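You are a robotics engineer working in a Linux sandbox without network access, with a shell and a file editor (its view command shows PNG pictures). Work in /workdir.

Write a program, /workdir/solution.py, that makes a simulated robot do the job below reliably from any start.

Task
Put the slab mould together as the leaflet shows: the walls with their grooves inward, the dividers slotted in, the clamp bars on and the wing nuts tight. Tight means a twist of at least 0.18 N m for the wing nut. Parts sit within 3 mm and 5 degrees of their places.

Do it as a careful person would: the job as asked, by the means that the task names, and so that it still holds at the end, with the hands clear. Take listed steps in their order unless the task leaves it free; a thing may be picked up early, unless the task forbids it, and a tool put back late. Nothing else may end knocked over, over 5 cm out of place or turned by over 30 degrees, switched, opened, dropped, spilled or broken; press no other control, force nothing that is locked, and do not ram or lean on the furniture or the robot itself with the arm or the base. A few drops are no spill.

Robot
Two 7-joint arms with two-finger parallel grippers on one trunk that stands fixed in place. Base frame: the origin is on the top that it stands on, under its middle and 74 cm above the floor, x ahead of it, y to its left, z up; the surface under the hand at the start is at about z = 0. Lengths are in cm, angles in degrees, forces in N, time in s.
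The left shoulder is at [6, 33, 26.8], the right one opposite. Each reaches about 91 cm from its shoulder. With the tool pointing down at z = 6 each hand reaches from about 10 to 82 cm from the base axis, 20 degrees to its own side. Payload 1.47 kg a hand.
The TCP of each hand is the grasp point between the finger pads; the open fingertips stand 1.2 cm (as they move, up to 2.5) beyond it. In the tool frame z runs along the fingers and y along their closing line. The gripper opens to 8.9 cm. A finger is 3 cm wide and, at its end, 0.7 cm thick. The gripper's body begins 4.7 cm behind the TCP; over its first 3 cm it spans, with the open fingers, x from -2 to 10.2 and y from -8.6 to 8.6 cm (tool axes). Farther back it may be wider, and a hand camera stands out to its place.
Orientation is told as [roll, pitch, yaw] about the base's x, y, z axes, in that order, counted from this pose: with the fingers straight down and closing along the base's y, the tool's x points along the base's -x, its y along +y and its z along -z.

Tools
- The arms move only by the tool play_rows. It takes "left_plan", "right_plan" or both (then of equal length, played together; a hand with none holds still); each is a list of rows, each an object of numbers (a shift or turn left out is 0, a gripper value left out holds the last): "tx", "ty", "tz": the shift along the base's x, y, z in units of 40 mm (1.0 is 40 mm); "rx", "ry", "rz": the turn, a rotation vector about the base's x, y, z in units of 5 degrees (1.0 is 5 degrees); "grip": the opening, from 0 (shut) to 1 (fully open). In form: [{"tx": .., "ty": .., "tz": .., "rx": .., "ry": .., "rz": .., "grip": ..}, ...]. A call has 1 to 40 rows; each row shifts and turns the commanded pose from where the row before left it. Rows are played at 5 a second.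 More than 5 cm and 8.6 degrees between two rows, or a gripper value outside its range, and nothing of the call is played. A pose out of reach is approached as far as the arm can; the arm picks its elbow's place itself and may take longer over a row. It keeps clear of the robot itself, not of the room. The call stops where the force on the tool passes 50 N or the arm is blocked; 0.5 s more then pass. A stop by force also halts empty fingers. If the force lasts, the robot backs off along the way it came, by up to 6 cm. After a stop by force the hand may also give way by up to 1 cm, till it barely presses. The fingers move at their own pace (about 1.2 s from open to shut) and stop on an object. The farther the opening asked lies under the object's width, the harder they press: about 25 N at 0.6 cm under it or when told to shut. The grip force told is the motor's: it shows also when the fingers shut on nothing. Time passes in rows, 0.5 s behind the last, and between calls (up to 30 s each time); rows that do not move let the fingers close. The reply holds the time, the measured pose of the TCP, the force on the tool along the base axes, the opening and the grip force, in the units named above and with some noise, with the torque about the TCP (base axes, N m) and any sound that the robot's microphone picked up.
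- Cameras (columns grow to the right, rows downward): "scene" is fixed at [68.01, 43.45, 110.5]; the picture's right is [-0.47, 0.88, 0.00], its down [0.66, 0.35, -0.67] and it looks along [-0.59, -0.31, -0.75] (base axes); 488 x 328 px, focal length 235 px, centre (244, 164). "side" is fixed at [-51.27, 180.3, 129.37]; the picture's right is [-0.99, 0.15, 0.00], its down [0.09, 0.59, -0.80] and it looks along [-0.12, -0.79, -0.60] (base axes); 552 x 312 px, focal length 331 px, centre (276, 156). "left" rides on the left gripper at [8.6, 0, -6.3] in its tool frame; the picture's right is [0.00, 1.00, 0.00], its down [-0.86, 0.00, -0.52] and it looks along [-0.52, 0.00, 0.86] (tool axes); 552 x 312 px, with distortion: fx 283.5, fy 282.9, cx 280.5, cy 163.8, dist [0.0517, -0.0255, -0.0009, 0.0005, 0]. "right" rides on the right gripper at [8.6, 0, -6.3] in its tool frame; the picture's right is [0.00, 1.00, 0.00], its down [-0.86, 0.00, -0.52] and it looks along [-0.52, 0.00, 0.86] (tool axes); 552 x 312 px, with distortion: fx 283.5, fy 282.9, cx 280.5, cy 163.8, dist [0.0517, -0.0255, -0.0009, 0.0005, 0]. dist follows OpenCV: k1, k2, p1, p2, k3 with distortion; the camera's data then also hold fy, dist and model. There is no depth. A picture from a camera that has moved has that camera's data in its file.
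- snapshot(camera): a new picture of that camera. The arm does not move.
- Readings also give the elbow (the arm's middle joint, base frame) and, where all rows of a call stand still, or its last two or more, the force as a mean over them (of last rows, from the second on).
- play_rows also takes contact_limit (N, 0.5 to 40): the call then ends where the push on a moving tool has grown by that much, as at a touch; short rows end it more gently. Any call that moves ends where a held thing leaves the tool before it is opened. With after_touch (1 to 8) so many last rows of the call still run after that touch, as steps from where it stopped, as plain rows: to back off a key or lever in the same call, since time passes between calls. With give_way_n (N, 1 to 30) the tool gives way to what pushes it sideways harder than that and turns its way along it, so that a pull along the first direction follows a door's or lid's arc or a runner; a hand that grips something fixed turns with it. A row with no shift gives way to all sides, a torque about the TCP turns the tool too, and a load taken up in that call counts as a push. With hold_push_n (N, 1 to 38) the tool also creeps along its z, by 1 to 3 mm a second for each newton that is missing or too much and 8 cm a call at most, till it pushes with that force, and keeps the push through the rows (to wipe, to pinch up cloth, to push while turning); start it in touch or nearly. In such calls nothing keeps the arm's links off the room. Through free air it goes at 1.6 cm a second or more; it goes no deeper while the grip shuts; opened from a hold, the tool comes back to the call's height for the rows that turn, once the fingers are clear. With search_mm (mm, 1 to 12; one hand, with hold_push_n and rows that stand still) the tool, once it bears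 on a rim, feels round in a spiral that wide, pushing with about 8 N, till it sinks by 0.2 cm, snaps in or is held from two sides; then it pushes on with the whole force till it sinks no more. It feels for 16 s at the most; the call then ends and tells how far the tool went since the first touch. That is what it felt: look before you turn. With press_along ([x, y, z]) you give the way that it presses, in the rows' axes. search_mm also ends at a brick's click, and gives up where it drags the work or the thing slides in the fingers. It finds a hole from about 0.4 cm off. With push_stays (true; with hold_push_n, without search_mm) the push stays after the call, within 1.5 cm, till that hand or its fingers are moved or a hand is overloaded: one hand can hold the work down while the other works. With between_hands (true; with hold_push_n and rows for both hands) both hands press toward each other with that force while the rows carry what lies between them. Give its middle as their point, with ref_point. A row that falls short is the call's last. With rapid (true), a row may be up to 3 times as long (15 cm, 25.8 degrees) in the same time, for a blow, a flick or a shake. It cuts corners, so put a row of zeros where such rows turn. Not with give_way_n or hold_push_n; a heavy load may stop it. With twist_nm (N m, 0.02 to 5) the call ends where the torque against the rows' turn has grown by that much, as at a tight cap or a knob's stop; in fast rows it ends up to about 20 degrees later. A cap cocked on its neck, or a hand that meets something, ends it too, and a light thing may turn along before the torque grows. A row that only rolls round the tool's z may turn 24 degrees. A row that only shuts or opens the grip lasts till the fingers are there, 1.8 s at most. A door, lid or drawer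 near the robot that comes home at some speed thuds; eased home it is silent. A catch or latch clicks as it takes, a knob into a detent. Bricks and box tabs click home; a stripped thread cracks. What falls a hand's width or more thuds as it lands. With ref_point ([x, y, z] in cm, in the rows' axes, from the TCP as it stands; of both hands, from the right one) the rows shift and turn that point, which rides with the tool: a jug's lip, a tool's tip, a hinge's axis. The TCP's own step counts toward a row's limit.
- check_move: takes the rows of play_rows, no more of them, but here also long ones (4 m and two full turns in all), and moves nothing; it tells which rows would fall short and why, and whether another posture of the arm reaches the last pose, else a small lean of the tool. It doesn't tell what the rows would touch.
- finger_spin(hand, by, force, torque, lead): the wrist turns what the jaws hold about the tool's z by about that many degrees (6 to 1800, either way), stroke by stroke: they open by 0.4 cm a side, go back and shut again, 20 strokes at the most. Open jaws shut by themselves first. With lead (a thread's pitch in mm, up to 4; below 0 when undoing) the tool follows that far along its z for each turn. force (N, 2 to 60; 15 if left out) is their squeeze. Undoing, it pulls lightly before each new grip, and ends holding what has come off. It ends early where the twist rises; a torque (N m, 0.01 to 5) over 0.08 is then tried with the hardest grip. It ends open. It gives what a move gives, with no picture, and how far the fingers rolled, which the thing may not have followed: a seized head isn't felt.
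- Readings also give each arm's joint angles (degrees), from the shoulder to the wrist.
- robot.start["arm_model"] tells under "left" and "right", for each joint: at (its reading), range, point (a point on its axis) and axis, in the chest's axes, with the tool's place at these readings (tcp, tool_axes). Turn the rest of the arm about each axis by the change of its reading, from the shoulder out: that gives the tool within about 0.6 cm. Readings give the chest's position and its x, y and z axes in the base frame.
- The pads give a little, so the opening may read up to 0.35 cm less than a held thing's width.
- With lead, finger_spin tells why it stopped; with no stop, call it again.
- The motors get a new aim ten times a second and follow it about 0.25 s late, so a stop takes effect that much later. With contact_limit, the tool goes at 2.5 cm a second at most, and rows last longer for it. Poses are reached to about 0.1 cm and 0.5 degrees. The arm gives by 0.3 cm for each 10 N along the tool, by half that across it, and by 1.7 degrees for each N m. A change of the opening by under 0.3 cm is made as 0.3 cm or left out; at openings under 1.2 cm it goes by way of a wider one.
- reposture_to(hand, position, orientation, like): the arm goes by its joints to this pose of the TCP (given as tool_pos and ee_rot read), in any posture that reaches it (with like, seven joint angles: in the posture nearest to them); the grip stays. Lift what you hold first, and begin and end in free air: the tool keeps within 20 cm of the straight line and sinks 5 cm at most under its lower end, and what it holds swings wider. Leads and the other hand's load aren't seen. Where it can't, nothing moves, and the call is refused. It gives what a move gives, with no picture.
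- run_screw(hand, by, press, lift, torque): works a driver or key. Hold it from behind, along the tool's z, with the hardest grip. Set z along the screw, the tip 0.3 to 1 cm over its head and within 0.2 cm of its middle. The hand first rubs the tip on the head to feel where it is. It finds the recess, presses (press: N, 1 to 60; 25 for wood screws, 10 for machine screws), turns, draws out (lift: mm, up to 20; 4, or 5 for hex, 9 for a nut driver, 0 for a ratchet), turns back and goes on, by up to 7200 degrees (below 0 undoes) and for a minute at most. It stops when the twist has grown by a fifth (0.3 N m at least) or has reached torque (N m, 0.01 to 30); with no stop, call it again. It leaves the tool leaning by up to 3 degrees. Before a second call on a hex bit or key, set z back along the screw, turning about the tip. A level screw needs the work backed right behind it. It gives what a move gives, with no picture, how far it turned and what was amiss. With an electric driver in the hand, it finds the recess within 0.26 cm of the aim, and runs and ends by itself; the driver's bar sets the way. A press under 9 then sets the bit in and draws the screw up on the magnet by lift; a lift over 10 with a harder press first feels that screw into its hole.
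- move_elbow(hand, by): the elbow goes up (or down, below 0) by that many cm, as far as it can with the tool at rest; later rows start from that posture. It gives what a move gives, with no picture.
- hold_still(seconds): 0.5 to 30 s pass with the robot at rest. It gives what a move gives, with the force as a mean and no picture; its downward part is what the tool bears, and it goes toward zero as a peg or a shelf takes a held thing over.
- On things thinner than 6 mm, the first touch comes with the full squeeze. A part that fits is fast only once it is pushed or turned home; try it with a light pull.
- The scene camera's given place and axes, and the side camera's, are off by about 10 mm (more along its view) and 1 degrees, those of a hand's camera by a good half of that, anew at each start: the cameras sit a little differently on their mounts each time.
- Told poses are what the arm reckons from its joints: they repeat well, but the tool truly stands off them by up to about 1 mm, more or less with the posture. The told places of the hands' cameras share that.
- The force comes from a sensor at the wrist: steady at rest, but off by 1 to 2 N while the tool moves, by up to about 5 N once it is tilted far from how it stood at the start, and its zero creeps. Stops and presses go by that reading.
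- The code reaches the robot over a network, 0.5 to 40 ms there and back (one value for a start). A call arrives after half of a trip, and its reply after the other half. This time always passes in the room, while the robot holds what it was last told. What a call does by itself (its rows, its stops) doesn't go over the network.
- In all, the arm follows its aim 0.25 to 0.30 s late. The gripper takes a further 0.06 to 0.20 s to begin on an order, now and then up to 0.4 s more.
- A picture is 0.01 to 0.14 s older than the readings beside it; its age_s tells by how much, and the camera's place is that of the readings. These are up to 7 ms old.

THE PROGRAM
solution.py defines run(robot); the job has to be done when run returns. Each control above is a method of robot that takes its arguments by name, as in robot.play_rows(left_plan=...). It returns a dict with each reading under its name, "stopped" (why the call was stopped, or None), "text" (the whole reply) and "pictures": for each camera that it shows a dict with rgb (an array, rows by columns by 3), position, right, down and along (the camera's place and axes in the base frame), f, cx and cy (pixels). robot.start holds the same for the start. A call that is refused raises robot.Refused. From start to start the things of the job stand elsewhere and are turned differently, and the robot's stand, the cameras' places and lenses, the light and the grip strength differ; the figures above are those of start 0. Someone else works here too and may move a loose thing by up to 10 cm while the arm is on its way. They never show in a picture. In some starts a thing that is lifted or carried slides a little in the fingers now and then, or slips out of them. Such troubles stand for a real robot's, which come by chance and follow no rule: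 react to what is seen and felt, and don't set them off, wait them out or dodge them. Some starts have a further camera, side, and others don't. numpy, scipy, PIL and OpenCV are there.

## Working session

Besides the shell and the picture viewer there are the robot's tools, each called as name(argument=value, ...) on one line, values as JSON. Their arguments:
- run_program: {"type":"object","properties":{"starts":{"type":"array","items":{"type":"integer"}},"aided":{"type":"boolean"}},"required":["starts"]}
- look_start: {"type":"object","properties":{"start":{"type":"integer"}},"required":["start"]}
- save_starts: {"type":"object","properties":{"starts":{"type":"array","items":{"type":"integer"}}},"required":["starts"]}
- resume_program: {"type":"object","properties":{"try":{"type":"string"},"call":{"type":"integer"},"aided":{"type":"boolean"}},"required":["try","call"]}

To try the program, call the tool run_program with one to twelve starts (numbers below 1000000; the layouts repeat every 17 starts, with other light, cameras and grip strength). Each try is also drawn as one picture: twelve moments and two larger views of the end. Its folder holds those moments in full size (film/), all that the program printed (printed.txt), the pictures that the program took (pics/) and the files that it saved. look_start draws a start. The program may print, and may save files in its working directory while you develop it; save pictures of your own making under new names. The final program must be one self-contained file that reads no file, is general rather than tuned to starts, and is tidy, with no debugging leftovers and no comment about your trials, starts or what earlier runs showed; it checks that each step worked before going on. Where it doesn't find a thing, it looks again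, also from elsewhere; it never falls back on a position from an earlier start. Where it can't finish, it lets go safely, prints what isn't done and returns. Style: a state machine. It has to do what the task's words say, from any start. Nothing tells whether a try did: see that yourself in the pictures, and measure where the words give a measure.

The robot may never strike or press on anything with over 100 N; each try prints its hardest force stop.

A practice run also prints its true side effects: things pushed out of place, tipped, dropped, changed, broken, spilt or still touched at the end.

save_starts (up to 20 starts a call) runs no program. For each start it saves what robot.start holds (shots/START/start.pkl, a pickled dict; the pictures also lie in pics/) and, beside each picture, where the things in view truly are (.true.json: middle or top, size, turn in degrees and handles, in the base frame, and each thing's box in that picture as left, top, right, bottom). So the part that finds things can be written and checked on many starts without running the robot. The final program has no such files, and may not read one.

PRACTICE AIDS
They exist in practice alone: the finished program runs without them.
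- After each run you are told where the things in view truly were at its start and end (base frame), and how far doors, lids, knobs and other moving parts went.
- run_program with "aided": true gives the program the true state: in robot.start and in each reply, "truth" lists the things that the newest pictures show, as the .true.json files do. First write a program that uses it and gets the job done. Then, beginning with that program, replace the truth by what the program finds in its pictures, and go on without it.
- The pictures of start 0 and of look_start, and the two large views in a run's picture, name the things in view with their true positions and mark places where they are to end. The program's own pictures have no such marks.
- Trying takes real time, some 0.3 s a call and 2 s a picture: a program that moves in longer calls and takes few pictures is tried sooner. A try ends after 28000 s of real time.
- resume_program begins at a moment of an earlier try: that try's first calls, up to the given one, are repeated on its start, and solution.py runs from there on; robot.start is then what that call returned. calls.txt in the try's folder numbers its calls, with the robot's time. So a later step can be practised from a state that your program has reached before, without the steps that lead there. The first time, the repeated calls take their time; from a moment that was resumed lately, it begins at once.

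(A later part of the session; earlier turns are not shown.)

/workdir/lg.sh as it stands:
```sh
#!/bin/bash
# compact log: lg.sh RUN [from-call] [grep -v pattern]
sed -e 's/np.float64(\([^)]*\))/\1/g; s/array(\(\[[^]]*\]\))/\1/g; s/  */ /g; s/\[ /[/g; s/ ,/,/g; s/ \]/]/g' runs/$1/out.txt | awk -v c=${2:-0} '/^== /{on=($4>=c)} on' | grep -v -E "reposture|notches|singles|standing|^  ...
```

```bash
cd /workdir && grep -il "crack" runs/041_*/out.txt; W=200 ./lg.sh 041_start85 480 "singles\|reposture" | awk '/^== seat call 10[0-9][0-9]/{c++} {print} /== let_go/{n++; if(n==2) exit}' | cut -c1-170 | head -170
```

```text
== seat call 489 real 1005 clock 889.4 shot 66
 peck [0 0 0] [-0.014 -0.024 4.659] 0.01
 at -0.41 [-0.034 -0.024 3.989]
 pressed [0. 0.] 0.03 [[-0.197, -0.302, -0.1], [0.019, 0.05, 0.]]
== let_go call 495 real 1022 clock 903.7 shot 66
 press one-slot divider [-5.133 -0. 6.875] -0.083 [-0.4 0.5 1.1]
 press one-slot divider [5.115 -0. 6.875] -0.093 [-0.2 0. 0.9]
== check_part call 505 real 1037 clock 920.7 shot 66
 mould q 0.92 n 862 [-0.009 0.02 0.04 0.028 0.095 0.076] [0.003 0.004 0.003 0.024 0.032 0.019]
 long wall [-0.005 -0.016 -0.] 0.02
 long wall [0.046 -0.012 -0.] 0.13
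 short wall [0.011 -0.054 -0.] -0.02
 short wall [-0.012 0.021 -0.] 0.13
 two-slot divider [0.069 0.03 -0.] 0.11
 one-slot divider [0.062 0.001 -0.] -0.08
 one-slot divider [-0.002 -0.033 -0.] 0.09
== choose call 508 real 1039 clock 924.1 shot 67
 plan clamp bar [32.924 -32.458 1.401] [('right', [4.6, -0., 2.724], [0., 0., -1.], 0.1, [-9., 0., 7.], 180)] [] None
== hover call 508 real 1041 clock 924.1 shot 67
 refit q 1.00 0.95 [194. 17.] [-0.004 -0.009 -0.019] [-0.004 -0.008 -0.019 -0. -0. -0.026] [0.007 0.003 0.024 0. 0. 0.026]
 relocated [32.919 -32.466 1.382] [-0.004 -0.008 -0.019] [-0. -0. -0.026]
== reach_down call 520 real 1059 clock 955.4 shot 68
 down False ([-0.022, -0.004, -0.032], [-0.087, 0.271, -0.018])
== pick_up call 522 real 1061 clock 959.8 shot 68
 gripped 2.21 2.2 ([-0.022, -0.004, -0.022], [-0.087, 0.271, -0.018])
== set_level call 526 real 1066 clock 964.9 shot 68
 mould q 0.93 n 669 [0.044 -0.003 0.018 0.068 -0.165 -0.044] [0.004 0.006 0.004 0.032 0.031 0.021]
 rest True [-5.75 0. 7.] -0.022 ([-0.3, -0.2, 0.2], [-0.15, 0.03, -0.07])
== line_up call 533 real 1081 clock 980.4 shot 69
 refit q 0.61 0.05 [64. 19.] [0.064 -0.084 -0.] [0.064 -0.076 -0. -0. 0. 0.098] [0.487 0.007 0. 0. 0. 0.079]
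 mould q 0.94 n 493 [0.003 -0.042 0.015 0.022 -0.216 -0.022] [0.005 0.007 0.005 0.04 0.033 0.03]
 line up ([0.012, 0.037, -0.002], [-0.001, -0.1, -0.103])
 refit q 0.61 0.05 [63. 19.] [0.036 -0.055 -0.] [0.036 -0.044 -0. -0. 0. 0.134] [0.487 0.007 0. 0. 0. 0.084]
 mould q 0.94 n 491 [-0.005 0.009 0.006 0.039 -0.224 0.061] [0.005 0.008 0.005 0.04 0.033 0.03]
 line up ([0.002, -0.002, -0.032], [0.101, 0.099, 0.059])
== seat call 554 real 1099 clock 1002.6 shot 71
 peck [0 0 0] [-0.003 0.008 2.744] 0.04
 at -0.03 [0.032 -0.031 2.366]
 peck [0. 0.06 0.] [-0.004 0.058 2.744] 0.04
 at -0.05 [0.021 0.039 2.346]
 peck [0. -0.06 0.] [0.008 -0.082 2.694] 0.04
 at -0.06 [0.054 -0.141 2.336]
 peck [0.07 0. 0.] [0.067 -0.011 2.744] 0.04
 at -0.07 [0.133 -0.07 2.326]
 peck [-0.07 0. 0.] [-0.053 0.018 2.654] 0.04
 at -0.08 [-0.028 -0.022 2.316]
 peck [0. 0. 0.4] [0.017 -0.011 2.724] 0.34
 at -0.07 [0.047 -0.041 2.334]
 peck [0. 0. -0.4] [0.007 0.021 2.674] -0.36
 at -0.09 [0.052 0.021 2.306]
 peck [0.06 0.1 0.] [0.061 0.122 2.742] -0.06
 at -0.07 [0.041 0.102 2.332]
 peck [-0.06 -0.1 0.] [-0.011 -0.079 2.65] -0.06
 at -0.08 [-0.016 -0.089 2.322]
 peck [-0.12 0.05 0.] [-0.123 0.05 2.69] -0.06
 at -0.08 [-0.098 0.05 2.322]
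 peck [0.12 -0.05 0.] [0.123 -0.027 2.742] -0.06
 at -0.1 [0.203 -0.056 2.302]
 TROUBLE the clamp bar did not go in
== regroup call 629 real 1179 clock 1096.8 shot 71
== set_level call 630 real 1181 clock 1099.8 shot 71
 mould q 0.94 n 665 [0.03 0.032 -0.001 0.06 -0.167 -0.036] [0.004 0.006 0.005 0.032 0.032 0.022]
 rest True [-5.75 -0. 7.] 0.078 ([0.2, -0.2, 1.], [-0.19, 0.02, 0.01])
 anew ([0.009, -0.01, 0.006], [0.003, 0.2, -0.001])
== line_up call 640 real 1197 clock 1115.2 shot 72
 refit q 0.60 0.05 [65. 19.] [0.062 -0.097 -0.] [0.061 -0.085 -0. -0. 0. 0.144] [0.485 0.006 0. 0. 0. 0.073]
 mould q 0.94 n 491 [-0.031 -0.013 0.017 0.029 -0.237 -0.014] [0.005 0.007 0.005 0.04 0.033 0.03]
 line up ([0.007, 0., -0.051], [0., -0., -0.091])
 refit q 0.62 0.05 [65. 19.] [0.068 -0.096 -0.] [0.068 -0.086 -0. -0. 0. 0.126] [0.485 0.006 0. 0. 0. 0.073]
 mould q 0.94 n 489 [-0.004 -0.006 0.015 0.026 -0.241 0.001] [0.006 0.008 0.005 0.041 0.034 0.031]
 line up ([0.011, -0.004, -0.053], [0., -0., 0.01])
== seat call 664 real 1219 clock 1140.9 shot 74
 peck [0 0 0] [0.003 0.012 2.723] -0.01
 at -0.02 [0.018 0.002 2.375]
 peck [0.19 0.16 0.29] [0.166 0.147 2.645] 0.39
 at -0.02 [0.191 0.127 2.377]
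 peck [-0.26 0.01 0.31] [-0.252 0.004 2.681] 0.29
 at 0.0 [-0.236 -0.025 2.403]
 peck [0.12 -0.07 0.82] [0.119 -0.069 2.725] 0.89
 at -0.03 [0.119 -0.109 2.365]
 peck [-0.16 -0.08 0.42] [-0.18 -0.063 2.797] 0.39
 at 0.01 [-0.185 -0.079 2.409]
 peck [0.01 0.24 0.08] [-0.006 0.252 2.659] -0.01
 at -0.1 [0.009 0.25 2.301]
 peck [-0.08 -0.05 -0.49] [-0.06 -0.039 2.685] -0.51
 at -0.06 [-0.035 -0.048 2.337]
 peck [-0.15 0.08 0.26] [-0.158 0.066 2.667] 0.29
 at -0.11 [-0.133 0.066 2.289]
 peck [0.16 -0.09 0.76] [0.155 -0.112 2.693] 0.69
 at -0.07 [0.16 -0.122 2.325]
 peck [-0.03 0.19 -0.19] [-0.024 0.17 2.695] -0.11
 at -0.07 [0.001 0.17 2.327]
 peck [-0.09 0.03 0.46] [-0.073 0.043 2.715] 0.59
 at -0.11 [-0.057 0.013 2.287]
 peck [0.02 -0.07 -0.6] [0.06 -0.051 2.705] -0.71
 at -0.09 [0.07 -0.061 2.305]
 peck [-0.17 0.06 0.45] [-0.192 0.053 2.671] 0.39
 at -0.06 [-0.187 0.008 2.343]
 peck [-0.02 -0.13 0.39] [-0.025 -0.116 2.713] 0.39
 at -0.1 [0.02 -0.145 2.295]
 peck [-0.15 -0.09 0.28] [-0.151 -0.092 2.675] 0.19
 at -0.12 [-0.141 -0.091 2.275]
 TROUBLE the clamp bar did not go in
== regroup call 827 real 1394 clock 1340.0 shot 74
== set_level call 828 real 1396 clock 1343.0 shot 74
 mould q 0.93 n 683 [0.015 0.006 0.014 0.046 -0.179 0.009] [0.004 0.006 0.004 0.029 0.031 0.021]
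 rest True [-5.75 0. 7.] -0.031 ([0.4, -1.1, -0.6], [0.18, 0.08, 0.02])
 anew ([0.005, -0.014, -0.039], [0.299, -0.103, 0.])
== line_up call 838 real 1413 clock 1358.6 shot 75
 refit q 0.63 0.05 [65. 19.] [0.047 -0.084 -0.] [0.046 -0.071 -0. -0. 0. 0.171] [0.485 0.007 0. 0. 0. 0.078]
 mould q 0.94 n 498 [0.001 0.008 0.017 0.031 -0.227 -0.031] [0.005 0.008 0.005 0.04 0.033 0.03]
 line up ([-0.003, -0.007, -0.067], [0., 0., -0.012])
 refit q 0.61 0.05 [64. 19.] [0.057 -0.065 -0.] [0.057 -0.053 -0. -0. 0. 0.176] [0.488 0.008 0. 0. 0. 0.087]
 mould q 0.95 n 499 [0.006 0.003 0.015 0.037 -0.234 0.005] [0.005 0.008 0.005 0.04 0.033 0.03]
 line up ([-0.01, -0.009, -0.069], [0., 0., -0.007])
== seat call 859 real 1434 clock 1380.4 shot 77
 peck [0 0 0] [0.005 -0.015 2.727] 0.01
 at -0.01 [-0.01 -0.005 2.389]
 peck [-0.36 0.06 -0.35] [-0.371 0.039 2.679] -0.29
 at -0.02 [-0.336 0.034 2.381]
 peck [0.02 -0.01 0.12] [0.019 -0.011 2.669] 0.21
 at 0.01 [0.019 0.009 2.409]
 peck [0.11 -0.12 0.85] [0.111 -0.136 2.699] 0.91
 at -0.03 [0.116 -0.126 2.371]
 peck [0.12 0.13 0.7] [0.112 0.135 2.671] 0.71
 at -0.03 [0.122 0.135 2.371]
 peck [0.13 0.14 0.05] [0.113 0.105 2.741] 0.21
 at -0.06 [0.118 0.105 2.343]
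 peck [-0.23 -0.02 -0.46] [-0.225 -0.026 2.661] -0.39
 at -0.08 [-0.2 -0.016 2.323]
 peck [-0.23 0.04 -0.34] [-0.206 0.064 2.671] -0.39
 at -0.11 [-0.232 0.099 2.293]
 peck [-0.16 -0.17 0.16] [-0.149 -0.169 2.733] 0.21
 at -0.12 [-0.149 -0.134 2.283]
 peck [0.06 0.21 -0.01] [0.076 0.239 2.699] -0.09
 at -0.09 [0.101 0.229 2.311]
 peck [0.17 0.22 0.69] [0.186 0.236 2.689] 0.71
 at -0.09 [0.191 0.236 2.311]
 peck [-0.38 0.2 0.2] [-0.378 0.163 2.741] 0.21
 at -0.12 [-0.348 0.169 2.281]
 peck [0.07 0.06 0.23] [0.064 0.037 2.687] 0.31
 at -0.08 [0.068 0.057 2.319]
 peck [0.05 -0.06 -1.14] [0.048 -0.057 2.707] -1.19
 at -0.08 [0.048 -0.047 2.317]
 peck [-0.02 -0.13 0.65] [-0.005 -0.109 2.651] 0.61
 at -0.14 [-0.018 -0.189 2.263]
 TROUBLE the clamp bar did not go in
== regroup call 961 real 1553 clock 1509.0 shot 77
== set_level call 962 real 1556 clock 1511.7 shot 77
 mould q 0.93 n 683 [-0.003 -0.012 0.012 0.047 -0.177 0.052] [0.004 0.006 0.005 0.03 0.032 0.021]
 rest True [-5.75 -0. 7.] 0.033 ([0.9, -0.7, -0.5], [0.02, 0.1, 0.01])
 anew ([-0.026, -0.038, 0.039], [0.796, -0.311, 0.001])
== line_up call 972 real 1573 clock 1527.3 shot 78
 refit q 0.61 0.05 [65. 19.] [0.105 -0.107 -0.] [0.105 -0.091 -0. -0. 0. 0.219] [0.488 0.006 0. 0. 0. 0.073]
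 mould q 0.93 n 494 [-0.023 -0.034 -0.012 0.011 -0.238 -0.044] [0.005 0.007 0.005 0.039 0.033 0.031]
 line up ([0.037, 0.011, -0.043], [0.1, -0.001, -0.1])
 refit q 0.63 0.05 [64. 19.] [0.059 -0.059 -0.] [0.059 -0.053 -0. -0. 0. 0.098] [0.485 0.007 0. 0. 0. 0.076]
 mould q 0.95 n 490 [0.011 0.013 0.026 0.031 -0.218 0.037] [0.005 0.007 0.005 0.04 0.033 0.031]
 line up ([-0.027, -0.016, 0.065], [0.1, -0.001, 0.036])
== seat call 986 real 1587 clock 1541.5 shot 80
 peck [0 0 0] [-0.009 0.026 2.723] -0.04
 at 0.01 [0.006 -0.004 2.405]
 peck [-0.06 0.02 -0.64] [-0.058 0.014 2.733] -0.63
 at 0.01 [-0.053 -0.016 2.405]
 peck [-0.1 -0. -1.11] [-0.087 -0.005 2.617] -1.04
 at -0.04 [-0.097 0.005 2.357]
 peck [0.06 -0.02 -0.89] [0.073 -0.039 2.687] -0.84
 at -0.07 [0.098 -0.044 2.329]
 peck [-0.48 0.1 -0.22] [-0.481 0.112 2.677] -0.13
 at -0.04 [-0.501 0.117 2.357]
```

```bash
cd /workdir && cat show.py; sed -n 1,208p src/e_camera.py
```

```text
import pickle,cv2,sys
sys.path.insert(0,'.')
from montage import montage
D=pickle.load(open(f'runs/{sys.argv[1]}/shots.pkl','rb'))
k=float(sys.argv[2]); ims=[D['shots'][int(i)]['picture']['rgb'][...,::-1].copy() for i in sys.argv[3:]]
montage([cv2.resize(((i/255.)**.75*255).astype('uint8'),None,fx=k,fy=k,interpolation=cv2.INTER_CUBIC) for i in ims],'tmp/m1.png',2 if k>1 else 3)


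# ---------------------------------------------------------------- pictures

class Eye:
    """What has been learnt about a hand's camera: how it sits on its mount, and its colour cast."""

    def __init__(self):
        self.error = np.zeros(6)
        self.balance = np.ones(3, np.float32)

    @property
    def correction(self):
        return Pose(self.error[:3], spin(self.error[3:]))


class View:
    """One picture of a hand's camera, with the robot's parts that stood in its way."""

    def __init__(self, picture, eye, robot_boxes):
        self.rgb = np.asarray(picture["rgb"], np.uint8)
        self.eye, self.robot_boxes = eye, robot_boxes
        axes = np.c_[picture["right"], picture["down"], picture["along"]]
        self.told = Pose(picture["position"], Rotation.from_matrix(axes).as_matrix())
        self.focal = np.array([picture["f"], picture.get("fy", picture["f"])], float)
        self.centre = np.array([picture["cx"], picture["cy"]], float) - 0.5
        self.lens = np.array(picture.get("dist", np.zeros(5)), float)
        self.size = np.array(self.rgb.shape[1::-1])

    @property
    def pose(self):
        return self.told @ self.eye.correction

    def colours(self, blur=0.7):
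        return cv2.GaussianBlur(self.rgb * self.eye.balance, (0, 0), blur)

    def project(self, points):
        """Pixels of points; those behind the camera or far off its axis land outside the picture."""
        local = self.pose.local(points)
        x, y = np.moveaxis(local[..., :2] / np.maximum(local[..., 2:], 1e-3), -1, 0)
        k1, k2, p1, p2, k3 = self.lens
        r2 = np.minimum(x * x + y * y, 2.0)
        gain = 1 + r2 * (k1 + r2 * (k2 + r2 * k3))
        bent = np.stack([x * gain + 2 * p1 * x * y + p2 * (r2 + 2 * x * x),
                         y * gain + 2 * p2 * x * y + p1 * (r2 + 2 * y * y)], -1)
        return np.where((r2 < 2.0)[..., None], bent * self.focal + self.centre, -1000.0)

    def within(self, pixels, border=2.0):
        return ((pixels > border) & (pixels < self.size - 1 - border)).all(-1)

    def free_mask(self, others=Boxes()):
        """1 where neither the robot nor one of the other boxes is in the picture."""
        mask = np.pad(np.ones(self.size[::-1] - 4, np.float32), 2)
        for corners in self.pose.local((self.robot_boxes + others).corners()):
            front, back = corners[corners[:, 2] > 0.5], corners[corners[:, 2] <= 0.5]
            if len(front):
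                cuts = [a + (b - a) * (a[2] - 0.5) / (a[2] - b[2]) for a in front for b in back]
                points = np.vstack([front] + cuts)
                pixels = points[:, :2] / points[:, 2:] * self.focal * 1.015 + self.centre
                cv2.fillConvexPoly(mask, cv2.convexHull(pixels.round().astype(np.int32)), 0.0)
        return mask


def sample(image, pixels, how=cv2.INTER_LINEAR):
    """Values of an image at pixels given as a table (rows, columns, 2)."""
    return cv2.remap(image, pixels.astype(np.float32), None, how)


# ---------------------------------------------------------------- fitting edges

GLARE = 0.17  # pixels by which a bright face seems larger than it is


class Match:
    """The edges in a view that lie nearest to a thing's outline.

    A narrow flank blurs with its edge, so such edges are left out, or count for little in a choosy match.
    Toward a wide flank, a face shows by being brighter.
    """

    def __init__(self, view, colours, thing, blockers, reach, choosy=False):
        camera = view.pose
        outline = thing.outline(camera.p)
        edges = outline.seen_from(thing.pose.local(camera.p))
        points = thing.pose(edges)
        at = view.project(points)
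        along = view.project(thing.pose(edges + 0.05 * outline.along)) - at
        scale = np.linalg.norm(along, axis=1) / 0.05 + 1e-9
        along /= 0.05 * scale[:, None]
        normal = along[:, ::-1] * [-1, 1]
        outward = view.project(thing.pose(edges + 0.05 * outline.outward)) - at
        normal *= np.sign((normal * outward).sum(1))[:, None]
        foot = view.project(thing.pose(edges - outline.depth[:, None] * outline.normal))
        flank = ((foot - at) * normal).sum(1)
        usable = view.within(at, reach + 3) & ((flank < 0.3) | (flank > 4) | (scale > 15))
        usable &= (outline.inset * scale > 2) | (outline.inset > 0.08) & (scale > 12) & (outline.inset * scale > 1.2)
        keep = np.flatnonzero(usable)
        blockers = blockers + view.robot_boxes + thing.boxes.grown(-0.03)
        keep = keep[~blockers.hide(thing.pose(outline.points[keep]), camera.p)]
        self.index, self.points = keep, points[keep]
        self.crosswise = np.abs(outline.along[keep, 0]) < 0.7
        self.worth = np.where(choosy & (flank[keep] > 0.3) & (flank[keep] < 6), 0.03, 1.0)
        tint = outline.tint[keep] + 0.3 * (flank[keep, None] > 4)
        self.offset, self.strength = self._search(colours, at[keep], normal[keep], along[keep], tint, reach)
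        local, normal = camera.local(self.points), normal[keep]
        pull = np.c_[normal, -(normal * local[:, :2]).sum(1) / local[:, 2]] * view.focal[0] / local[:, 2:]
        self.pull = pull @ camera.R.T

    @staticmethod
    def _search(colours, at, normal, along, tint, reach):
        """Offset in pixels and strength of the best step across each point."""
        if not len(at):
            return np.zeros(0), np.zeros(0)
        offsets = np.arange(-round(2 * reach) - 2, round(2 * reach) + 3) / 2
        line = at[:, None] + offsets[:, None] * normal[:, None]
        profile = sum(sample(colours, line + side * along[:, None], cv2.INTER_CUBIC) for side in (-1, 0, 1)) / 3
        step = profile[:, :-2] - profile[:, 2:]
        size = np.linalg.norm(step, axis=2) * ((step * tint[:, None]).sum(2) > 0)
        before, peak, after = size[:, :-2], size[:, 1:-1], size[:, 2:]
        offsets = offsets[2:-2]
        merit = peak * ((peak >= before) & (peak > after) & (before > 0) & (after > 0))
        best = np.arange(len(at)), np.argmax(merit * np.exp(-(offsets / reach) ** 2), 1)
        bend = np.minimum(before[best] - 2 * peak[best] + after[best], -1e-6)
        between = np.clip(0.25 * (before[best] - after[best]) / bend, -0.5, 0.5)
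        return offsets[best[1]] + between - GLARE, merit[best]

    @property
    def hits(self):
        return (np.abs(self.offset) < 0.8) & (self.strength > 3)

    def rates(self, centre, axes):
        """How the outline's pixels move with a shift (cm) and a turn (degrees) in these axes."""
        return np.c_[self.pull @ axes, np.radians(np.cross(self.points - centre, self.pull)) @ axes]


class Group:
    """Things that a fit moves as one, and how far they may be off: 3 shifts and 3 turns in given axes."""

    def __init__(self, things, doubt, frame=None):
        self.things, self.doubt = list(things), np.maximum(np.array(doubt, float), 1e-4)
        self.frame = frame or self.things[0].pose
        self.total = np.zeros(6)
        self.seen, self.hits = np.zeros((2, 2))
        self.spread = self.doubt

    def move(self, step):
        motion = self.frame @ Pose(step[:3], spin(step[3:])) @ self.frame.inv()
        for thing in self.things:
            thing.pose = motion @ thing.pose
        self.total += step

    @property
    def quality(self):
        """Share of the outline in sight that was found in its place."""
        return self.hits.sum() / max(self.seen.sum(), 20)

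    @property
    def ends_quality(self):
        """The same for the edges that run across, which alone tell the place lengthwise."""
        return (self.hits[1] + 1) / (self.seen[1] + 2)

    @property
    def found(self):
        return self.quality > 0.5 and self.ends_quality > 0.3


RESTING = (1.0, 1.0, 0.0, 0.0, 0.0, 4.0)
MOUNT_DOUBT = np.array([0.6, 0.6, 1.2, 0.7, 0.7, 0.7])
COARSE, FINE = (7, 5, 3, 2, 1.5), (3, 2, 1.5)


def fit(views, groups, scenery=(), eyes=(), reaches=COARSE, choosy=False):
    """Moves the groups, and corrects the eyes, till the outlines lie on the edges in the views."""
    pictures = [view.colours() for view in views]
    moving = [thing for group in groups for thing in group.things]
    everything = moving + [thing for thing in scenery if thing not in moving]
    doubt = np.concatenate([group.doubt for group in groups] + [MOUNT_DOUBT] * len(eyes))
    for reach in reaches:
        tables, offsets, weights = [], [], []
        for place, group in enumerate(groups):
            group.seen, group.hits = np.zeros((2, 2))
            for thing in (thing for thing in group.things if thing.kind.outlines):
                blockers = joined(other.boxes for other in everything if other is not thing).grown(0.15)
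                for view, colours in zip(views, pictures):
                    match = Match(view, colours, thing, blockers, reach, choosy)
                    table = np.zeros((len(match.points), len(doubt)))
                    table[:, 6 * place:6 * place + 6] = match.rates(group.frame.p, group.frame.R)
                    if view.eye in eyes:
                        first = 6 * (len(groups) + eyes.index(view.eye))
                        table[:, first:first + 6] = -match.rates(view.pose.p, view.pose.R)
                    tables.append(table)
                    offsets.append(match.offset)
                    weights.append(match.worth * np.clip((match.strength - 2) / 8, 0, 1) / 0.5 ** 2)
                    group.seen += np.bincount(match.crosswise, match.worth, 2)
                    group.hits += np.bincount(match.crosswise, match.worth * match.hits, 2)
        table, offset, weight = np.vstack(tables), np.concatenate(offsets), np.concatenate(weights)
        total = np.concatenate([group.total for group in groups] + [eye.error for eye in eyes])
        step = np.zeros(len(doubt))
        for scale in np.geomspace(reach, reach / 5, 5):
            trust = weight / (1 + ((offset - table @ step) / scale) ** 2)
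            normal = table.T @ (table * trust[:, None]) + np.diag(doubt ** -2)
            step = np.linalg.solve(normal, table.T @ (trust * offset) - total / doubt ** 2)
        spread = np.sqrt(np.diag(np.linalg.inv(normal))).reshape(-1, 6)
        for group, own, own_spread in zip(groups, step.reshape(-1, 6), spread):
            group.move(own)
            group.spread = own_spread
        for eye, own in zip(eyes, step.reshape(-1, 6)[len(groups):]):
            eye.error = eye.error + own
```

```bash
cd /workdir && W=200 ./lg.sh 041_start85 1000 "singles\|reposture" | grep -A60 "^== line_up" | grep -v "^ long\|^ short\|^ two\|^ one" | cut -c1-170 | head -60; sed -n 1,192p src/f_find.py
```

```text
== line_up call 1187 real 1873 clock 1865.6 shot 90
 refit q 0.90 0.86 [64. 19.] [0.029 -0.1 -0.] [0.029 -0.091 -0. -0. 0. 0.12] [0.004 0.007 0. 0. 0. 0.075]
 mould q 0.95 n 476 [-0.001 -0.009 -0. 0.039 -0.234 0.032] [0.005 0.008 0.005 0.042 0.034 0.031]
 line up ([-0.096, -0.041, -0.034], [0.5, -0.007, -0.083])
 refit q 0.90 0.86 [64. 19.] [-0.013 0.021 -0.] [-0.013 0.024 -0. 0. 0. 0.03] [0.004 0.006 0. 0. 0. 0.07]
 mould q 0.95 n 481 [0.01 0.007 0.005 0.065 -0.253 -0.002] [0.005 0.007 0.005 0.04 0.033 0.03]
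 line up ([0.008, 0.014, 0.061], [-0.098, 0.101, -0.115])
== seat call 1205 real 1892 clock 1884.3 shot 92
 peck [0 0 0] [0.016 0.012 2.719] 0.02
 at -0.53 [-0.004 0.022 1.869]
 pressed [0. 0.] 0.01 [[-1.092, -0.615, -1.3], [0.103, -0.189, 0.03]]
== let_go call 1220 real 1912 clock 1906.7 shot 92
 press clamp bar [-7.324 0.004 3.673] -0.042 [0.3 -1.4 -0.1]
 press clamp bar [7.316 0.009 3.673] -0.052 [0.4 -1. -0.8]
== check_part call 1230 real 1927 clock 1925.0 shot 92
 mould q 0.94 n 992 [-0.025 0.008 0.014 0.104 -0.217 0.106] [0.004 0.006 0.005 0.029 0.025 0.017]
 clamp bar [-0.037 -0.002 -0.] -0.00
== choose call 1233 real 1930 clock 1928.4 shot 93
 plan clamp bar [32.926 -37.65 1.41] [('right', [4.6, -0., 2.724], [0., 0., -1.], 0.5, [9., 0., 7.], 180)] [] None
== hover call 1233 real 1931 clock 1928.4 shot 93
 refit q 1.00 0.95 [195. 17.] [0.014 -0.03 -0.015] [0.014 -0.03 -0.015 -0. -0. -0.03] [0.008 0.003 0.024 0. 0. 0.025]
 relocated [32.94 -37.679 1.395] [0.014 -0.03 -0.015] [-0. -0. -0.03]
== reach_down call 1237 real 1937 clock 1937.5 shot 94
 down False ([0.039, -0.01, -0.06], [0.015, 0.276, 0.11])
== pick_up call 1239 real 1940 clock 1941.9 shot 94
 gripped 2.21 2.2 ([0.049, -0.01, -0.05], [0.015, 0.276, 0.11])
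== set_level call 1243 real 1945 clock 1947.0 shot 94
 mould q 0.93 n 617 [0.01 -0. 0.061 0.082 -0.1 -0.017] [0.004 0.007 0.005 0.042 0.035 0.025]
 rest True [5.75 -0. 7.] -0.076 ([0.6, -1.1, -1.5], [0.19, 0.08, 0.01])
== line_up call 1250 real 1963 clock 1963.6 shot 95
 refit q 0.91 0.86 [63. 19.] [-0.094 -0.063 -0.] [-0.094 -0.053 -0. -0. 0. 0.128] [0.004 0.005 0. 0. 0. 0.06]
 mould q 0.98 n 436 [0.027 -0.045 0.089 -0.023 0.113 0.126] [0.007 0.009 0.006 0.045 0.041 0.036]
 line up ([-0.095, 0.139, 0.038], [-0.201, -0.098, 0.02])
 refit q 0.94 0.86 [63. 19.] [0.021 0.004 -0.] [0.021 0.01 -0. -0. 0. 0.069] [0.004 0.005 0. 0. 0. 0.061]
 mould q 0.97 n 438 [0.006 -0.03 0.059 -0.023 0.117 -0.] [0.007 0.009 0.006 0.046 0.041 0.036]
 line up ([-0.021, 0.009, -0.042], [-0.101, -0.099, -0.05])
== seat call 1284 real 1997 clock 2000.9 shot 97
 peck [0 0 0] [-0.004 0.023 2.704] -0.05
 at -0.51 [-0.044 0.043 1.894]
 pressed [0. 0.] -0.01 [[-1.396, -0.413, -0.6], [0.102, -0.229, 0.03]]
== let_go call 1295 real 2013 clock 2018.3 shot 97
 press clamp bar [-7.346 0. 3.686] -0.079 [0.3 -1. -0.4]
 press clamp bar [7.294 0. 3.686] -0.109 [0.5 -1.4 0.]
== check_part call 1305 real 2032 clock 2036.9 shot 97
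 mould q 0.86 n 973 [-0.023 0.056 0.059 0.134 -0.117 -0.195] [0.004 0.007 0.006 0.034 0.029 0.021]
 clamp bar [-0.049 -0.001 -0.] 0.11
 clamp bar [-0.023 -0.004 -0.] -0.01
== choose call 1308 real 2035 clock 2040.2 shot 98
 plan wing nut [36.812 36.827 0.52] [('left', [-0.206, 1.757, -0.316], [0.078, -0.933, 0.351], 1.8, None, 0), ('right', [0., 0., 3.787], [0., 0., -1.], 0.1, [-9., -11., 8
== hover call 1308 real 2037 clock 2040.2 shot 98
 refit nut q 0.78 1 ([-0.199, -0.02, 0.001], [0., -0., 1.555])
 relocated [36.571 36.757 0.586] [-0.31 -0.129 0.003] [-0.252 -4.256 4.281]
== reach_down call 1318 real 2052 clock 2065.0 shot 99
 down True ([-0.008, -0.009, 0.172], [-0.105, -0.281, 0.143])
 again ([-0.018, -0.019, 0.172], [-0.105, -0.281, 0.143]) [-0.6 0.4 0.2]
== pick_up call 1322 real 2057 clock 2072.1 shot 99
 gripped 3.51 3.5435801206650286 ([-0.108, 0.051, 0.042], [-0.105, -0.281, 0.143])
== hand_over call 1326 real 2061 clock 2077.0 shot 99
 way right winding (2.0, False) 57
 refit nut q 0.84 1 ([0.027, -0.046, 0.02], [-2.834, -0.293, 1.412])


# ---------------------------------------------------------------- finding things

def warmth(colours):
    return (colours[..., 0] - colours[..., 2]) / (colours[..., 0] + colours[..., 2] + 10)


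def not_brown(colours):
    return -np.clip(warmth(colours), 0, 0.4)


def paleness(colours):
    high, low = colours.max(-1), colours.min(-1)
    return np.clip(low / (high + 5), 0.55, 0.85) + 0.1 * np.log(low + 20)


def tinted(tint):
    return lambda colours: np.log(np.maximum(colours @ tint.astype(np.float32), 0) + 25)


class TopView:
    """A feature of the pictures, gathered on a level plane."""

    def __init__(self, views, feature, frame, halves, step, hiding=Boxes()):
        self.frame, self.step = frame, step
        self.counts = np.round(np.array(halves) / step).astype(int)
        xs, ys = (np.arange(-count, count + 1) * step for count in self.counts)
        points = frame(np.stack(np.meshgrid(xs, ys, [0.0]), -1)[:, :, 0])
        total, self.weight = np.zeros((2, len(ys), len(xs)), np.float32)
        for view in views:
            pixels = view.project(points)
            rays = view.pose.p - points
            trust = sample(view.free_mask(hiding), pixels) * (30 * rays[..., 2] / (rays * rays).sum(-1)) ** 2
            total += trust * sample(feature(view.colours()), pixels)
            self.weight += trust
        known = self.weight > 0.01
        self.values = total / np.maximum(self.weight, 1e-6)
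        self.values[~known] = np.median(self.values[known]) if known.any() else 0

    def place(self, column, line):
        return self.frame(np.r_[(np.array([column, line]) - self.counts) * self.step, 0])

    def search(self, pairs, angles, count, apart=2.0):
        """Best places for a pattern of patches (x, y, length, width): in each pair the first outshines the second."""
        side = int(np.hypot(*self.counts)) + 1
        border = int(max(max(abs(x), abs(y)) for pair in pairs for x, y, _, _ in pair) / self.step) + 1
        inner, found = 2 * side + 1, []
        for angle in angles:
            turn = spin(angle * Z)[:2, :2]
            warp = np.c_[turn, self.counts - turn @ np.full(2, side + border)]
            turned = cv2.warpAffine(self.values, warp, (inner + 2 * border,) * 2, borderMode=cv2.BORDER_REPLICATE,
                                    flags=cv2.INTER_LINEAR | cv2.WARP_INVERSE_MAP)
            means = {size: cv2.blur(turned, tuple(2 * int(extent / self.step / 2) + 1 for extent in size))
                     for size in {patch[2:] for pair in pairs for patch in pair}}

            def mean(patch):
                left, top = (border + round(at / self.step) for at in patch[:2])
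                return means[patch[2:]][top:top + inner, left:left + inner]

            steps = [mean(bright) - mean(dark) for bright, dark in pairs]
            score = 0.75 * functools.reduce(cv2.min, steps) + 0.25 / len(steps) * sum(steps)
            for _ in range(count):
                _, best, _, at = cv2.minMaxLoc(score)
                cv2.circle(score, at, round(apart / self.step), -9.0, -1)
                centre = self.place(*warp @ np.r_[np.add(at, border), 1])
                found.append((best, Pose(centre, self.frame.R @ spin(angle * Z))))
        best_apart = []
        for score, pose in sorted(found, key=lambda each: -each[0]):
            if all(np.linalg.norm(pose.p - other.p) > apart for _, other in best_apart):
                best_apart.append((score, pose))
                if len(best_apart) == count:
                    break
        return best_apart


def strip_pattern(length, width):
    """A strip that outshines its sides, third by third, and what lies beyond its ends."""
    third, core, flank = length / 3, 0.7 * width, 0.5
    pairs = [((x * third, 0, third, core), (x * third, side * (width / 2 + 0.45), third, flank))
             for x in (-1, 0, 1) for side in (-1, 1)]
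    return pairs + [((end * (length / 2 - 0.7), 0, 0.8, core), (end * (length / 2 + 0.7), 0, 0.8, core))
                    for end in (-1, 1)]


def find_base(views):
    """The base, roughly and up to a quarter turn: a pale square within a brown frame."""
    pairs = [((7 * x, 7 * y) + size, (10.3 * x, 10.3 * y) + size)
             for x, y, size in ((1, 0, (2, 13)), (-1, 0, (2, 13)), (0, 1, (13, 2)), (0, -1, (13, 2)))]
    plan = TopView(views, not_brown, flat(30, 0, FLOOR_TOP), (70, 100), 0.4)
    score, pose = plan.search(pairs, np.arange(0, 90, 3), 1)[0]
    return pose.at_height(0) if score > 0.12 else None


def find_leaflet(views, base):
    """The middle of the leaflet's foot, with y pointing away from the reader; it stands just behind the base."""
    pairs = [((x, 1.2, 13, 1.2), (x, -0.9, 13, 0.8)) for x in (-13.5, 0, 13.5)]
    pairs += [((end * 19, 1.5, 2.4, 2), (end * 23.5, 0.5, 2.4, 2)) for end in (-1, 1)]
    plan = TopView(views, paleness, base, (40, 40), 0.4)
    return next((pose for score, pose in plan.search(pairs, np.arange(0, 360, 1.5), 12, apart=5.0)
                 if score > 0.05 and np.all(np.abs(pose.local(base.p)[:2] + (0, 20)) < (22, 10))), None)


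def leaflet_boxes(foot, left=-22.5, right=22.5):
    """A leaning leaflet with its stand."""
    sheet = Boxes.spanning((left, right, 0, 8, 0, 30)).placed(Pose(R=spin(-26.8 * X)))
    return (sheet + Boxes.spanning((left, right, 12, 20, 0, 27))).placed(foot)


def wall_boxes(foot):
    """The room's wall behind the leaflet, and its window sill."""
    return Boxes.spanning((-200, 200, 17.5, 40, 0, 150), (-200, 200, 8.5, 20, 29, 37)).placed(foot)


def white_balance(views, base, eye):
    """Learns a camera's colour cast from the mould's white floor."""
    grid = np.linspace(-6, 6, 9)
    points = base(np.stack(np.meshgrid(grid, grid, [FLOOR_TOP]), -1).reshape(-1, 3))
    seen = [np.zeros((0, 3))]
    for view in views:
        if view.eye is eye:
            pixels = view.project(points)[None]
            seen.append(sample(view.rgb, pixels)[sample(view.free_mask(), pixels) > 0.99])
    seen = np.vstack(seen)
    seen = seen[(seen.max(1) < 250) & (seen.min(1) > 60)]
    if len(seen) > 20:
        eye.balance = np.median(seen.mean(1, keepdims=True) / seen, 0).astype(np.float32)


def notch_evidence(views, thing, scenery):
    """How clearly the grooves or slots show that a part would have on its upper side."""
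    gaps = thing.outline().gaps
    if not len(gaps):
        return 0.13
    feature = tinted(thing.outline().tint[0])
    blockers = joined(other.boxes for other in scenery if other is not thing)
    points = thing.pose(np.r_[gaps, gaps + 1.2 * X, gaps - 1.2 * X])
    total = weight = 0.0
    for view in views:
        pixels = view.project(points)
        usable = view.within(pixels) & ~(blockers + view.robot_boxes).hide(points, view.pose.p)
        usable = usable.reshape(3, -1).all(0)
        if usable.any():
            values = sample(feature(view.colours(0.3)), pixels[None]).reshape(3, -1)
            trust = np.linalg.norm(thing.pose.p - view.pose.p) ** -4
            total += trust * (values[1:].mean(0) - values[0])[usable].sum()
            weight += trust * usable.sum()
    return total / weight if weight else 0.0


def right_way_round(views, thing, kinds, axes, scenery):
    """Of the parts that have a thing's shape, half turned or not, the one whose notches show best."""
    poses = [thing.pose] + [thing.pose @ Pose().turned(180 * axis, thing.kind.middle) for axis in axes]
    options = [Thing(kind, pose) for kind in kinds for pose in poses]
    log('    notches', [round(notch_evidence(views, option, scenery), 2) for option in options])
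    return max(options, key=lambda option: notch_evidence(views, option, scenery))


LOOSE = (1.0, 1.0, 0.3, 0.3, 1.0, 4.0)


def find_standing(views, kinds, frame, halves, scenery, count):
    """Parts of like shape that stand upright on a level frame."""
    kind, found = kinds[0], []
    plan = TopView(views, tinted(kind.outlines[0].tint[0]), frame.raised(kind.height), halves, 0.15)
    for score, pose in plan.search(strip_pattern(kind.length, kind.width), np.arange(0, 180, 1.5), count):
        thing = Thing(kind, pose.raised(-kind.height))
        fit(views, [Group([thing], LOOSE)], scenery, reaches=FINE)
        thing = right_way_round(views, thing, kinds, [Z], scenery)
        group = Group([thing], LOOSE)
        fit(views, [group], scenery, reaches=FINE)
        log('  standing', thing.kind.name, '%.2f %.2f %.2f' % (score, group.quality, group.ends_quality), thing.pose.p, round(thing.pose.yaw, 1))
        apart = joined(other.boxes for other in scenery).distance(thing.boxes) > -0.1
        if score > 0.15 and group.found and apart:
            found.append(thing)
    return found


class Holder:
    """The holder of a row of parts: a plate with pegs, which begins by the rim's width before the first part."""

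    def __init__(self, parts, bench, width, rim):
        first = min(parts, key=lambda part: abs(bench.local(part.pose.p)[0]))
        frame = flat(*first.pose.p, heading(first.pose.R[:, 0] * np.sign(first.pose.R[:, 0] @ bench.R[:, 1])))
        away = -np.sign(frame.local(bench.p)[1])
        near, far = -rim * away, (width - rim) * away
        self.boxes = Boxes.spanning((-17, 11, near, far, -HOLDER_TOP, -0.1)).placed(frame)
        for part in parts:
            half = part.kind.width / 2 + 0.65
            self.boxes += Boxes.spanning(*[(x - 0.75, x + 0.75, -half, half, 0, 1.1) for x in (-5.5, 5.5)]).placed(part.pose)
        self.free_spots = list(frame([(x, y, 0) for x in (-14, -11.5, 0) for y in np.linspace(near, far, 5)[1:-1]]))
        self.beyond = Boxes.spanning((-22, 16, far + 3.5 * away, far + 60 * away, -HOLDER_TOP, 5.4)).placed(frame)
```

```bash
cd /workdir && cat src/f_nuts.py src/f_strays.py; python show.py 041_start85 1.5 70 90
```

```text
# ---------------------------------------------------------------- finding wing nuts

def goldness(colours):
    red, green, blue = np.moveaxis(colours, -1, 0)
    return np.clip(((np.minimum(red, green) - blue) / (np.maximum(red, green) + 8) - 0.2) / 0.2, 0, 1)


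def nearest_views(views, point, blockers, count):
    """The nearest views that show a point."""
    showing = [view for view in views if view.within(view.project(point), 10)
               and not (blockers + view.robot_boxes).hide(point[None], view.pose.p)[0]]
    return sorted(showing, key=lambda view: np.linalg.norm(point - view.pose.p))[:count]


class NutSight:
    """The brass-coloured patches around a point in some views, to be compared with a wing nut's silhouette."""

    SIDE, PITCH = 40, 0.17

    def __init__(self, views, point, blockers):
        self.views = nearest_views(views, point, blockers, 6)
        grid = np.stack(np.meshgrid(*[np.arange(self.SIDE) - (self.SIDE - 1) / 2] * 2), -1)
        self.frames, gold, trust = [], [], []
        for view in self.views:
            distance = view.pose.local(point)[2]
            centre, scale = view.project(point), self.PITCH * view.focal[0] / distance
            pixels = centre + scale * grid
            self.frames.append((centre, scale))
            gold.append(sample(goldness(view.colours(0.4)), pixels))
            glare = cv2.dilate((view.rgb[..., :2].min(2) > 235) * np.float32(1), np.ones((3, 3)))
            clear = (0.3 * view.free_mask() + 0.7 * view.free_mask(blockers)) * (1 - glare)
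            trust.append(sample(clear, pixels) * min(1, 25 / distance))
        self.gold, self.trust = np.array(gold), np.array(trust)

    def silhouettes(self, pose):
        images = np.zeros((len(self.views), 3 * self.SIDE, 3 * self.SIDE), np.float32)
        corners = pose(NUT_PIECES)
        for image, view, (centre, scale) in zip(images, self.views, self.frames):
            for piece in ((view.project(corners) - centre) / scale + self.SIDE / 2) * 3 - 0.5:
                cv2.fillConvexPoly(image, cv2.convexHull((16 * piece).round().astype(np.int32)), 1.0, shift=4)
        return np.array([cv2.resize(image, None, fx=1 / 3, fy=1 / 3, interpolation=cv2.INTER_AREA) for image in images])

    def weighed(self, images, blur):
        return np.ravel([cv2.GaussianBlur(image, (0, 0), blur) for image in images * self.trust])

    def misfit(self, pose, blur):
        return self.weighed(self.silhouettes(pose) - self.gold, blur)

    def quality(self, pose):
        """Overlap of the silhouettes and the brass colour in and around them."""
        shapes = self.silhouettes(pose)
        near = np.array([cv2.dilate(shape, np.ones((9, 9))) for shape in shapes]) * self.trust
        return float((np.minimum(shapes, self.gold) * near).sum() / max((np.maximum(shapes, self.gold) * near).sum(), 1))

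    def without_rims(self, rates, pose, blur):
        """Takes out of the rates what a soft picture could mimic: it makes the brass look thinner."""
        rims = np.array([shape - cv2.erode(shape, None) for shape in self.silhouettes(pose)])
        for alone in np.eye(len(rims), dtype=np.float32):
            rim = self.weighed(rims * alone[:, None, None], blur)
            rates = rates - np.outer(rim, rim @ rates) / (rim @ rim + 1e-3)
        return rates

    def adjust(self, start, doubt, frame=None, blurs=(3, 2, 1.2, 0.8, 0.8, 0.8)):
        """The nut's pose that fits best near a start; the doubt holds 3 shifts and 3 turns in a frame."""
        probes, total = np.array([0.08] * 3 + [4.0] * 3), np.zeros(6)
        frame = frame or flat(*start(NUT.middle), start.yaw)

        def posed(step):
            return frame @ Pose(step[:3], spin(step[3:])) @ frame.inv() @ start

        for blur in blurs:
            misfit = self.misfit(posed(total), blur)
            rates = np.array([self.misfit(posed(total + probe), blur) - misfit for probe in np.diag(probes)]).T / probes
            if blur < 1:
                rates = self.without_rims(rates, posed(total), blur)
            stiffness = np.maximum(doubt, 1e-3) ** -2 / blur
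            total -= np.linalg.solve(rates.T @ rates + np.diag(stiffness), rates.T @ misfit + stiffness * total)
        return posed(total)

    def locate(self, point, height_doubt=1.0):
        """The nut near a point, however it lies, and how well it fits."""
        def resting(middle, yaw, tilt):
            return Pose(middle, spin(yaw * Z) @ spin(tilt * X)).backed(NUT.height / 2)

        point = self.adjust(resting(point, 0, 115), (1, 1, height_doubt, 0, 0, 0), blurs=(5, 4, 4))(NUT.middle)
        starts = [resting(point, yaw, tilt) for tilt in (115, 0) for yaw in range(0, 360, 20)]
        starts = sorted(starts, key=lambda pose: np.linalg.norm(self.misfit(pose, 1.5)))[:5]
        pose = max((self.adjust(start, (1, 1, height_doubt, 12, 12, 30)) for start in starts), key=self.quality)
        return self.quality(pose), Thing(NUT, pose)


def apart_from_nuts(point, things):
    return all(np.linalg.norm(thing.middle - point) > 2.2 for thing in things if thing.kind is NUT)


def brass_spots(views, frame, halves, heights, scenery):
    """Points at which there may be a wing nut that is not yet among the scenery, the plainest first."""
    blockers, peaks = joined(thing.boxes for thing in scenery), []
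    for height in heights:
        plan = TopView(views, goldness, frame.at_height(height), halves, 0.25, blockers.above(height))
        blobs = cv2.GaussianBlur(plan.values, (0, 0), 3) - cv2.GaussianBlur(plan.values, (0, 0), 10)
        for _ in range(10):
            _, best, _, at = cv2.minMaxLoc(blobs)
            cv2.circle(blobs, at, 9, 0.0, -1)
            peaks.append((best, plan.place(*at)))
    log('   brass', [(round(s, 2), p.round(1).tolist()) for s, p in sorted(peaks, key=lambda each: -each[0])[:5]])
    return [point for strength, point in sorted(peaks, key=lambda each: -each[0])
            if strength > 0.12 and apart_from_nuts(point, scenery)][:12]


def find_nuts(views, spots, scenery):
    """The wing nuts that the views show at some spots."""
    blockers, found = joined(thing.boxes for thing in scenery), []
    for spot in spots:
        sight = NutSight(views, spot, blockers)
        if len(sight.views) >= 2 and apart_from_nuts(spot, found):
            quality, nut = sight.locate(spot)
            log('   nut? q %.2f' % quality, spot, nut.middle, len(sight.views))
            resting = blockers.distance(nut.boxes) > -0.5 and (blockers + BENCH).distance(nut.boxes) < 1.5
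            if quality > 0.55 and resting and apart_from_nuts(nut.middle, found + scenery):
                nut.views = sight.views
                found.append(nut)
    return found


# ---------------------------------------------------------------- finding parts that have fallen or been moved

def anneal(score, start, spread, rounds=12, count=300):
    """The best pose near a start by a narrowing random search; the spread holds 3 shifts and 3 turns."""
    chance = np.random.default_rng(0)
    mean, root = np.zeros(6), np.diag(np.array(spread, float))
    for _ in range(rounds):
        steps = mean + chance.standard_normal((count, 6)) @ root.T
        steps[0] = mean
        turns = Rotation.from_rotvec(steps[:, 3:], degrees=True).as_matrix()
        scores = score(start(steps[:, :3]), start.R @ turns)
        elite = steps[np.argsort(-scores)[:count // 10]]
        root = np.linalg.cholesky(0.7 * np.cov(elite.T) + 0.3 * root @ root.T + 1e-8 * np.eye(6))
        mean = elite.mean(0)
    return scores.max(), start @ Pose(mean[:3], spin(mean[3:]))


def face_scorer(views, kind, width, depth, blur):
    """Scores poses of a part's middle by how much its upper face, so wide, outshines what lies around it."""
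    feature, inset = tinted(kind.outlines[0].tint[0]), min(2 * blur, width / 2)
    images = [cv2.GaussianBlur(feature(view.colours()), (0, 0), 6 * blur) for view in views]
    masks = [view.free_mask() for view in views]
    edge = [(x, side * width / 2, 0, side) for x in np.linspace(-0.45, 0.45, 9) * kind.length for side in (1, -1)]
    edge += [(side * kind.length / 2, y * width, side, 0) for y in (-0.25, 0, 0.25) for side in (1, -1)]
    edge, outward = (np.c_[half, np.zeros(len(edge))] for half in np.hsplit(np.array(edge), 2))
    probes = np.r_[edge - inset * outward, edge + 2 * blur * outward] + depth / 2 * Z

    def score(centres, axes):
        points = centres[:, None] + probes @ axes.transpose(0, 2, 1)
        total = weight = 0.0
        for view, image, mask in zip(views, images, masks):
            pixels = view.project(points)
            inside, outside = np.hsplit(sample(image, pixels), 2)
            free = np.minimum(*np.hsplit(sample(mask, pixels), 2))
            total, weight = total + free * np.tanh((inside - outside) / 0.3), weight + free
        return (total / (weight + 1)).mean(1)
    return score


ANYHOW = (1.0, 1.0, 1.0, 15.0, 6.0, 4.0)


def fit_anyhow(views, kind, pose, scenery):
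    """The fit of a part that may lie in any way, from a pose near it."""
    thing = Thing(kind, pose)
    fit(views, [Group([thing], ANYHOW, pose.backed(-kind.height / 2))], scenery)
    thing = right_way_round(views, thing, [kind], [X, Y, Z], scenery)
    group = Group([thing], ANYHOW, thing.pose.backed(-kind.height / 2))
    fit(views, [group], scenery, reaches=FINE)
    return group


def find_stray(views, kind, point, radius, scenery, fixtures, targets):
    """A list of one part that is not yet among the scenery, however it lies near a point or sits in a target; or none."""
    blockers = joined(thing.boxes for thing in scenery) + BENCH
    feature, trials = tinted(kind.outlines[0].tint[0]), []
    plans = [TopView(views, feature, flat(*point[:2], height), (radius + 12,) * 2, 0.2) for height in np.arange(1, 13, 1.6)]
    seats = [target.backed(-kind.height / 2) for target in targets]
    for quarter, width, depth in ((0, kind.width, kind.height), (90, kind.height, kind.width)):
        seeds = [seed for plan in plans
                 for seed in plan.search(strip_pattern(kind.length, 0.85 * width), np.arange(0, 180, 3), 4)]
        seeds = [pose.backed(depth / 2) for _, pose in sorted(seeds, key=lambda seed: -seed[0])]
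        seeds = [pose for pose in seeds if all(np.linalg.norm((pose.p - thing.middle)[:2]) > 1 for thing in scenery[1:])]
        rough, fine = (face_scorer(views, kind, width, depth, blur) for blur in (0.4, 0.2))
        seeds = [anneal(rough, seed, (1.0, 0.6, 1.0, 20 if width > 2 else 3, 7, 3), 7, 200)[1] for seed in seeds[:10]]
        for seed in seeds + ([] if quarter else seats):
            score, pose = anneal(fine, seed, (0.3, 0.2, 0.3, 8 if width > 2 else 3, 2, 1), 6, 150)
            trials.append((score, (pose @ Pose(R=spin(quarter * X))).backed(kind.height / 2)))
    fits = [(score, fit_anyhow(views, kind, pose, scenery)) for score, pose in sorted(trials, key=lambda trial: -trial[0])[:6]]
    score, best = max(fits, key=lambda each: each[1].quality)
    if 0.45 < best.quality < 0.9:  # only some edges agree, so the part may lie rolled about one of them
        pose, edges = best.things[0].pose, best.things[0].boxes.corners()[0, :4]
        fits += [(score, fit_anyhow(views, kind, pose.turned(roll * pose.R[:, 0], edge), scenery))
                 for edge in edges for roll in (14, -14)]
    found = []
    for score, group in fits:
        thing = group.things[0]
        seated = any(np.all(np.abs(seat.local(thing.middle)) < (1.0, 0.6, 5.0)) for seat in seats)
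        overlap = 1.1 if min(group.quality, group.ends_quality) > 0.7 else 0.35  # it may have pushed its neighbour
        resting = blockers.distance(thing.boxes) > -overlap and (blockers + fixtures).distance(thing.boxes) < 1.3
        log('   stray %.2f q %.2f %.2f gap %.2f' % (score, group.quality, group.ends_quality, blockers.distance(thing.boxes)), seated, resting, thing.middle, thing.pose.R[2], group.spread)
        placed = seated or resting and group.spread[:3].max() < 0.4
        if group.found and placed and notch_evidence(views, thing, scenery) > 0.07:
            thing.views = views
            found.append((score + group.quality, thing))
    return [thing for _, thing in sorted(found, key=lambda each: -each[0])[:1]]


# ---------------------------------------------------------------- following a part whose pose is nearly known

def refit(thing, views, doubt, frame, scenery=()):
    """Moves a part to where the views show it, by the doubt in a frame; tells whether they do.

    The end of a long part has several edges, so other places along its length are tried too; they must fit clearly better.
    """
    others = [other for other in scenery if other is not thing]
    if thing.kind is NUT:
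        sight = NutSight(views, thing.middle, joined(other.boxes for other in others))
        if not sight.views:
            return False
        pose = sight.adjust(thing.pose, doubt, frame)
        found = sight.quality(pose) > 0.5
        log('   refit nut q %.2f' % sight.quality(pose), len(sight.views), thing.pose.gap(pose))
    else:
        count, trials = min(4, int(10 * doubt[0])), []
        for shift in 0.2 * np.arange(-count, count + 1):
            group = Group([Thing(thing.kind, thing.pose @ Pose(shift * X))], doubt, frame)
            fit(views, [group], others, reaches=COARSE[bool(shift):])
            trials.append((group.quality + group.ends_quality - 0.25 * bool(shift), group))
        group = max(trials, key=lambda trial: trial[0])[1]
        pose, found = group.things[0].pose, group.found
        log('   refit q %.2f %.2f' % (group.quality, group.ends_quality), group.seen, thing.pose.local(pose.p), group.total, group.spread)
    if found:
        thing.pose = pose
    return found


def relocate(thing, view, scenery):
    """Takes a close view of a resting part into account; tells whether the part may still be there."""
    if thing.kind is NUT:
        blockers = joined(other.boxes for other in scenery if other is not thing)
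        if not nearest_views([view], thing.middle, blockers, 1):
            return True
        sight = NutSight([view] + thing.views, thing.middle, blockers)
        if len(sight.views) > 1:
            before, thing.pose = thing.pose, sight.locate(thing.middle, 0.3)[1].pose
            thing.relabel(before.R)
    return refit(thing, [view], (1, 1, 0.03, 0, 0, 3), thing.stance, scenery)
```

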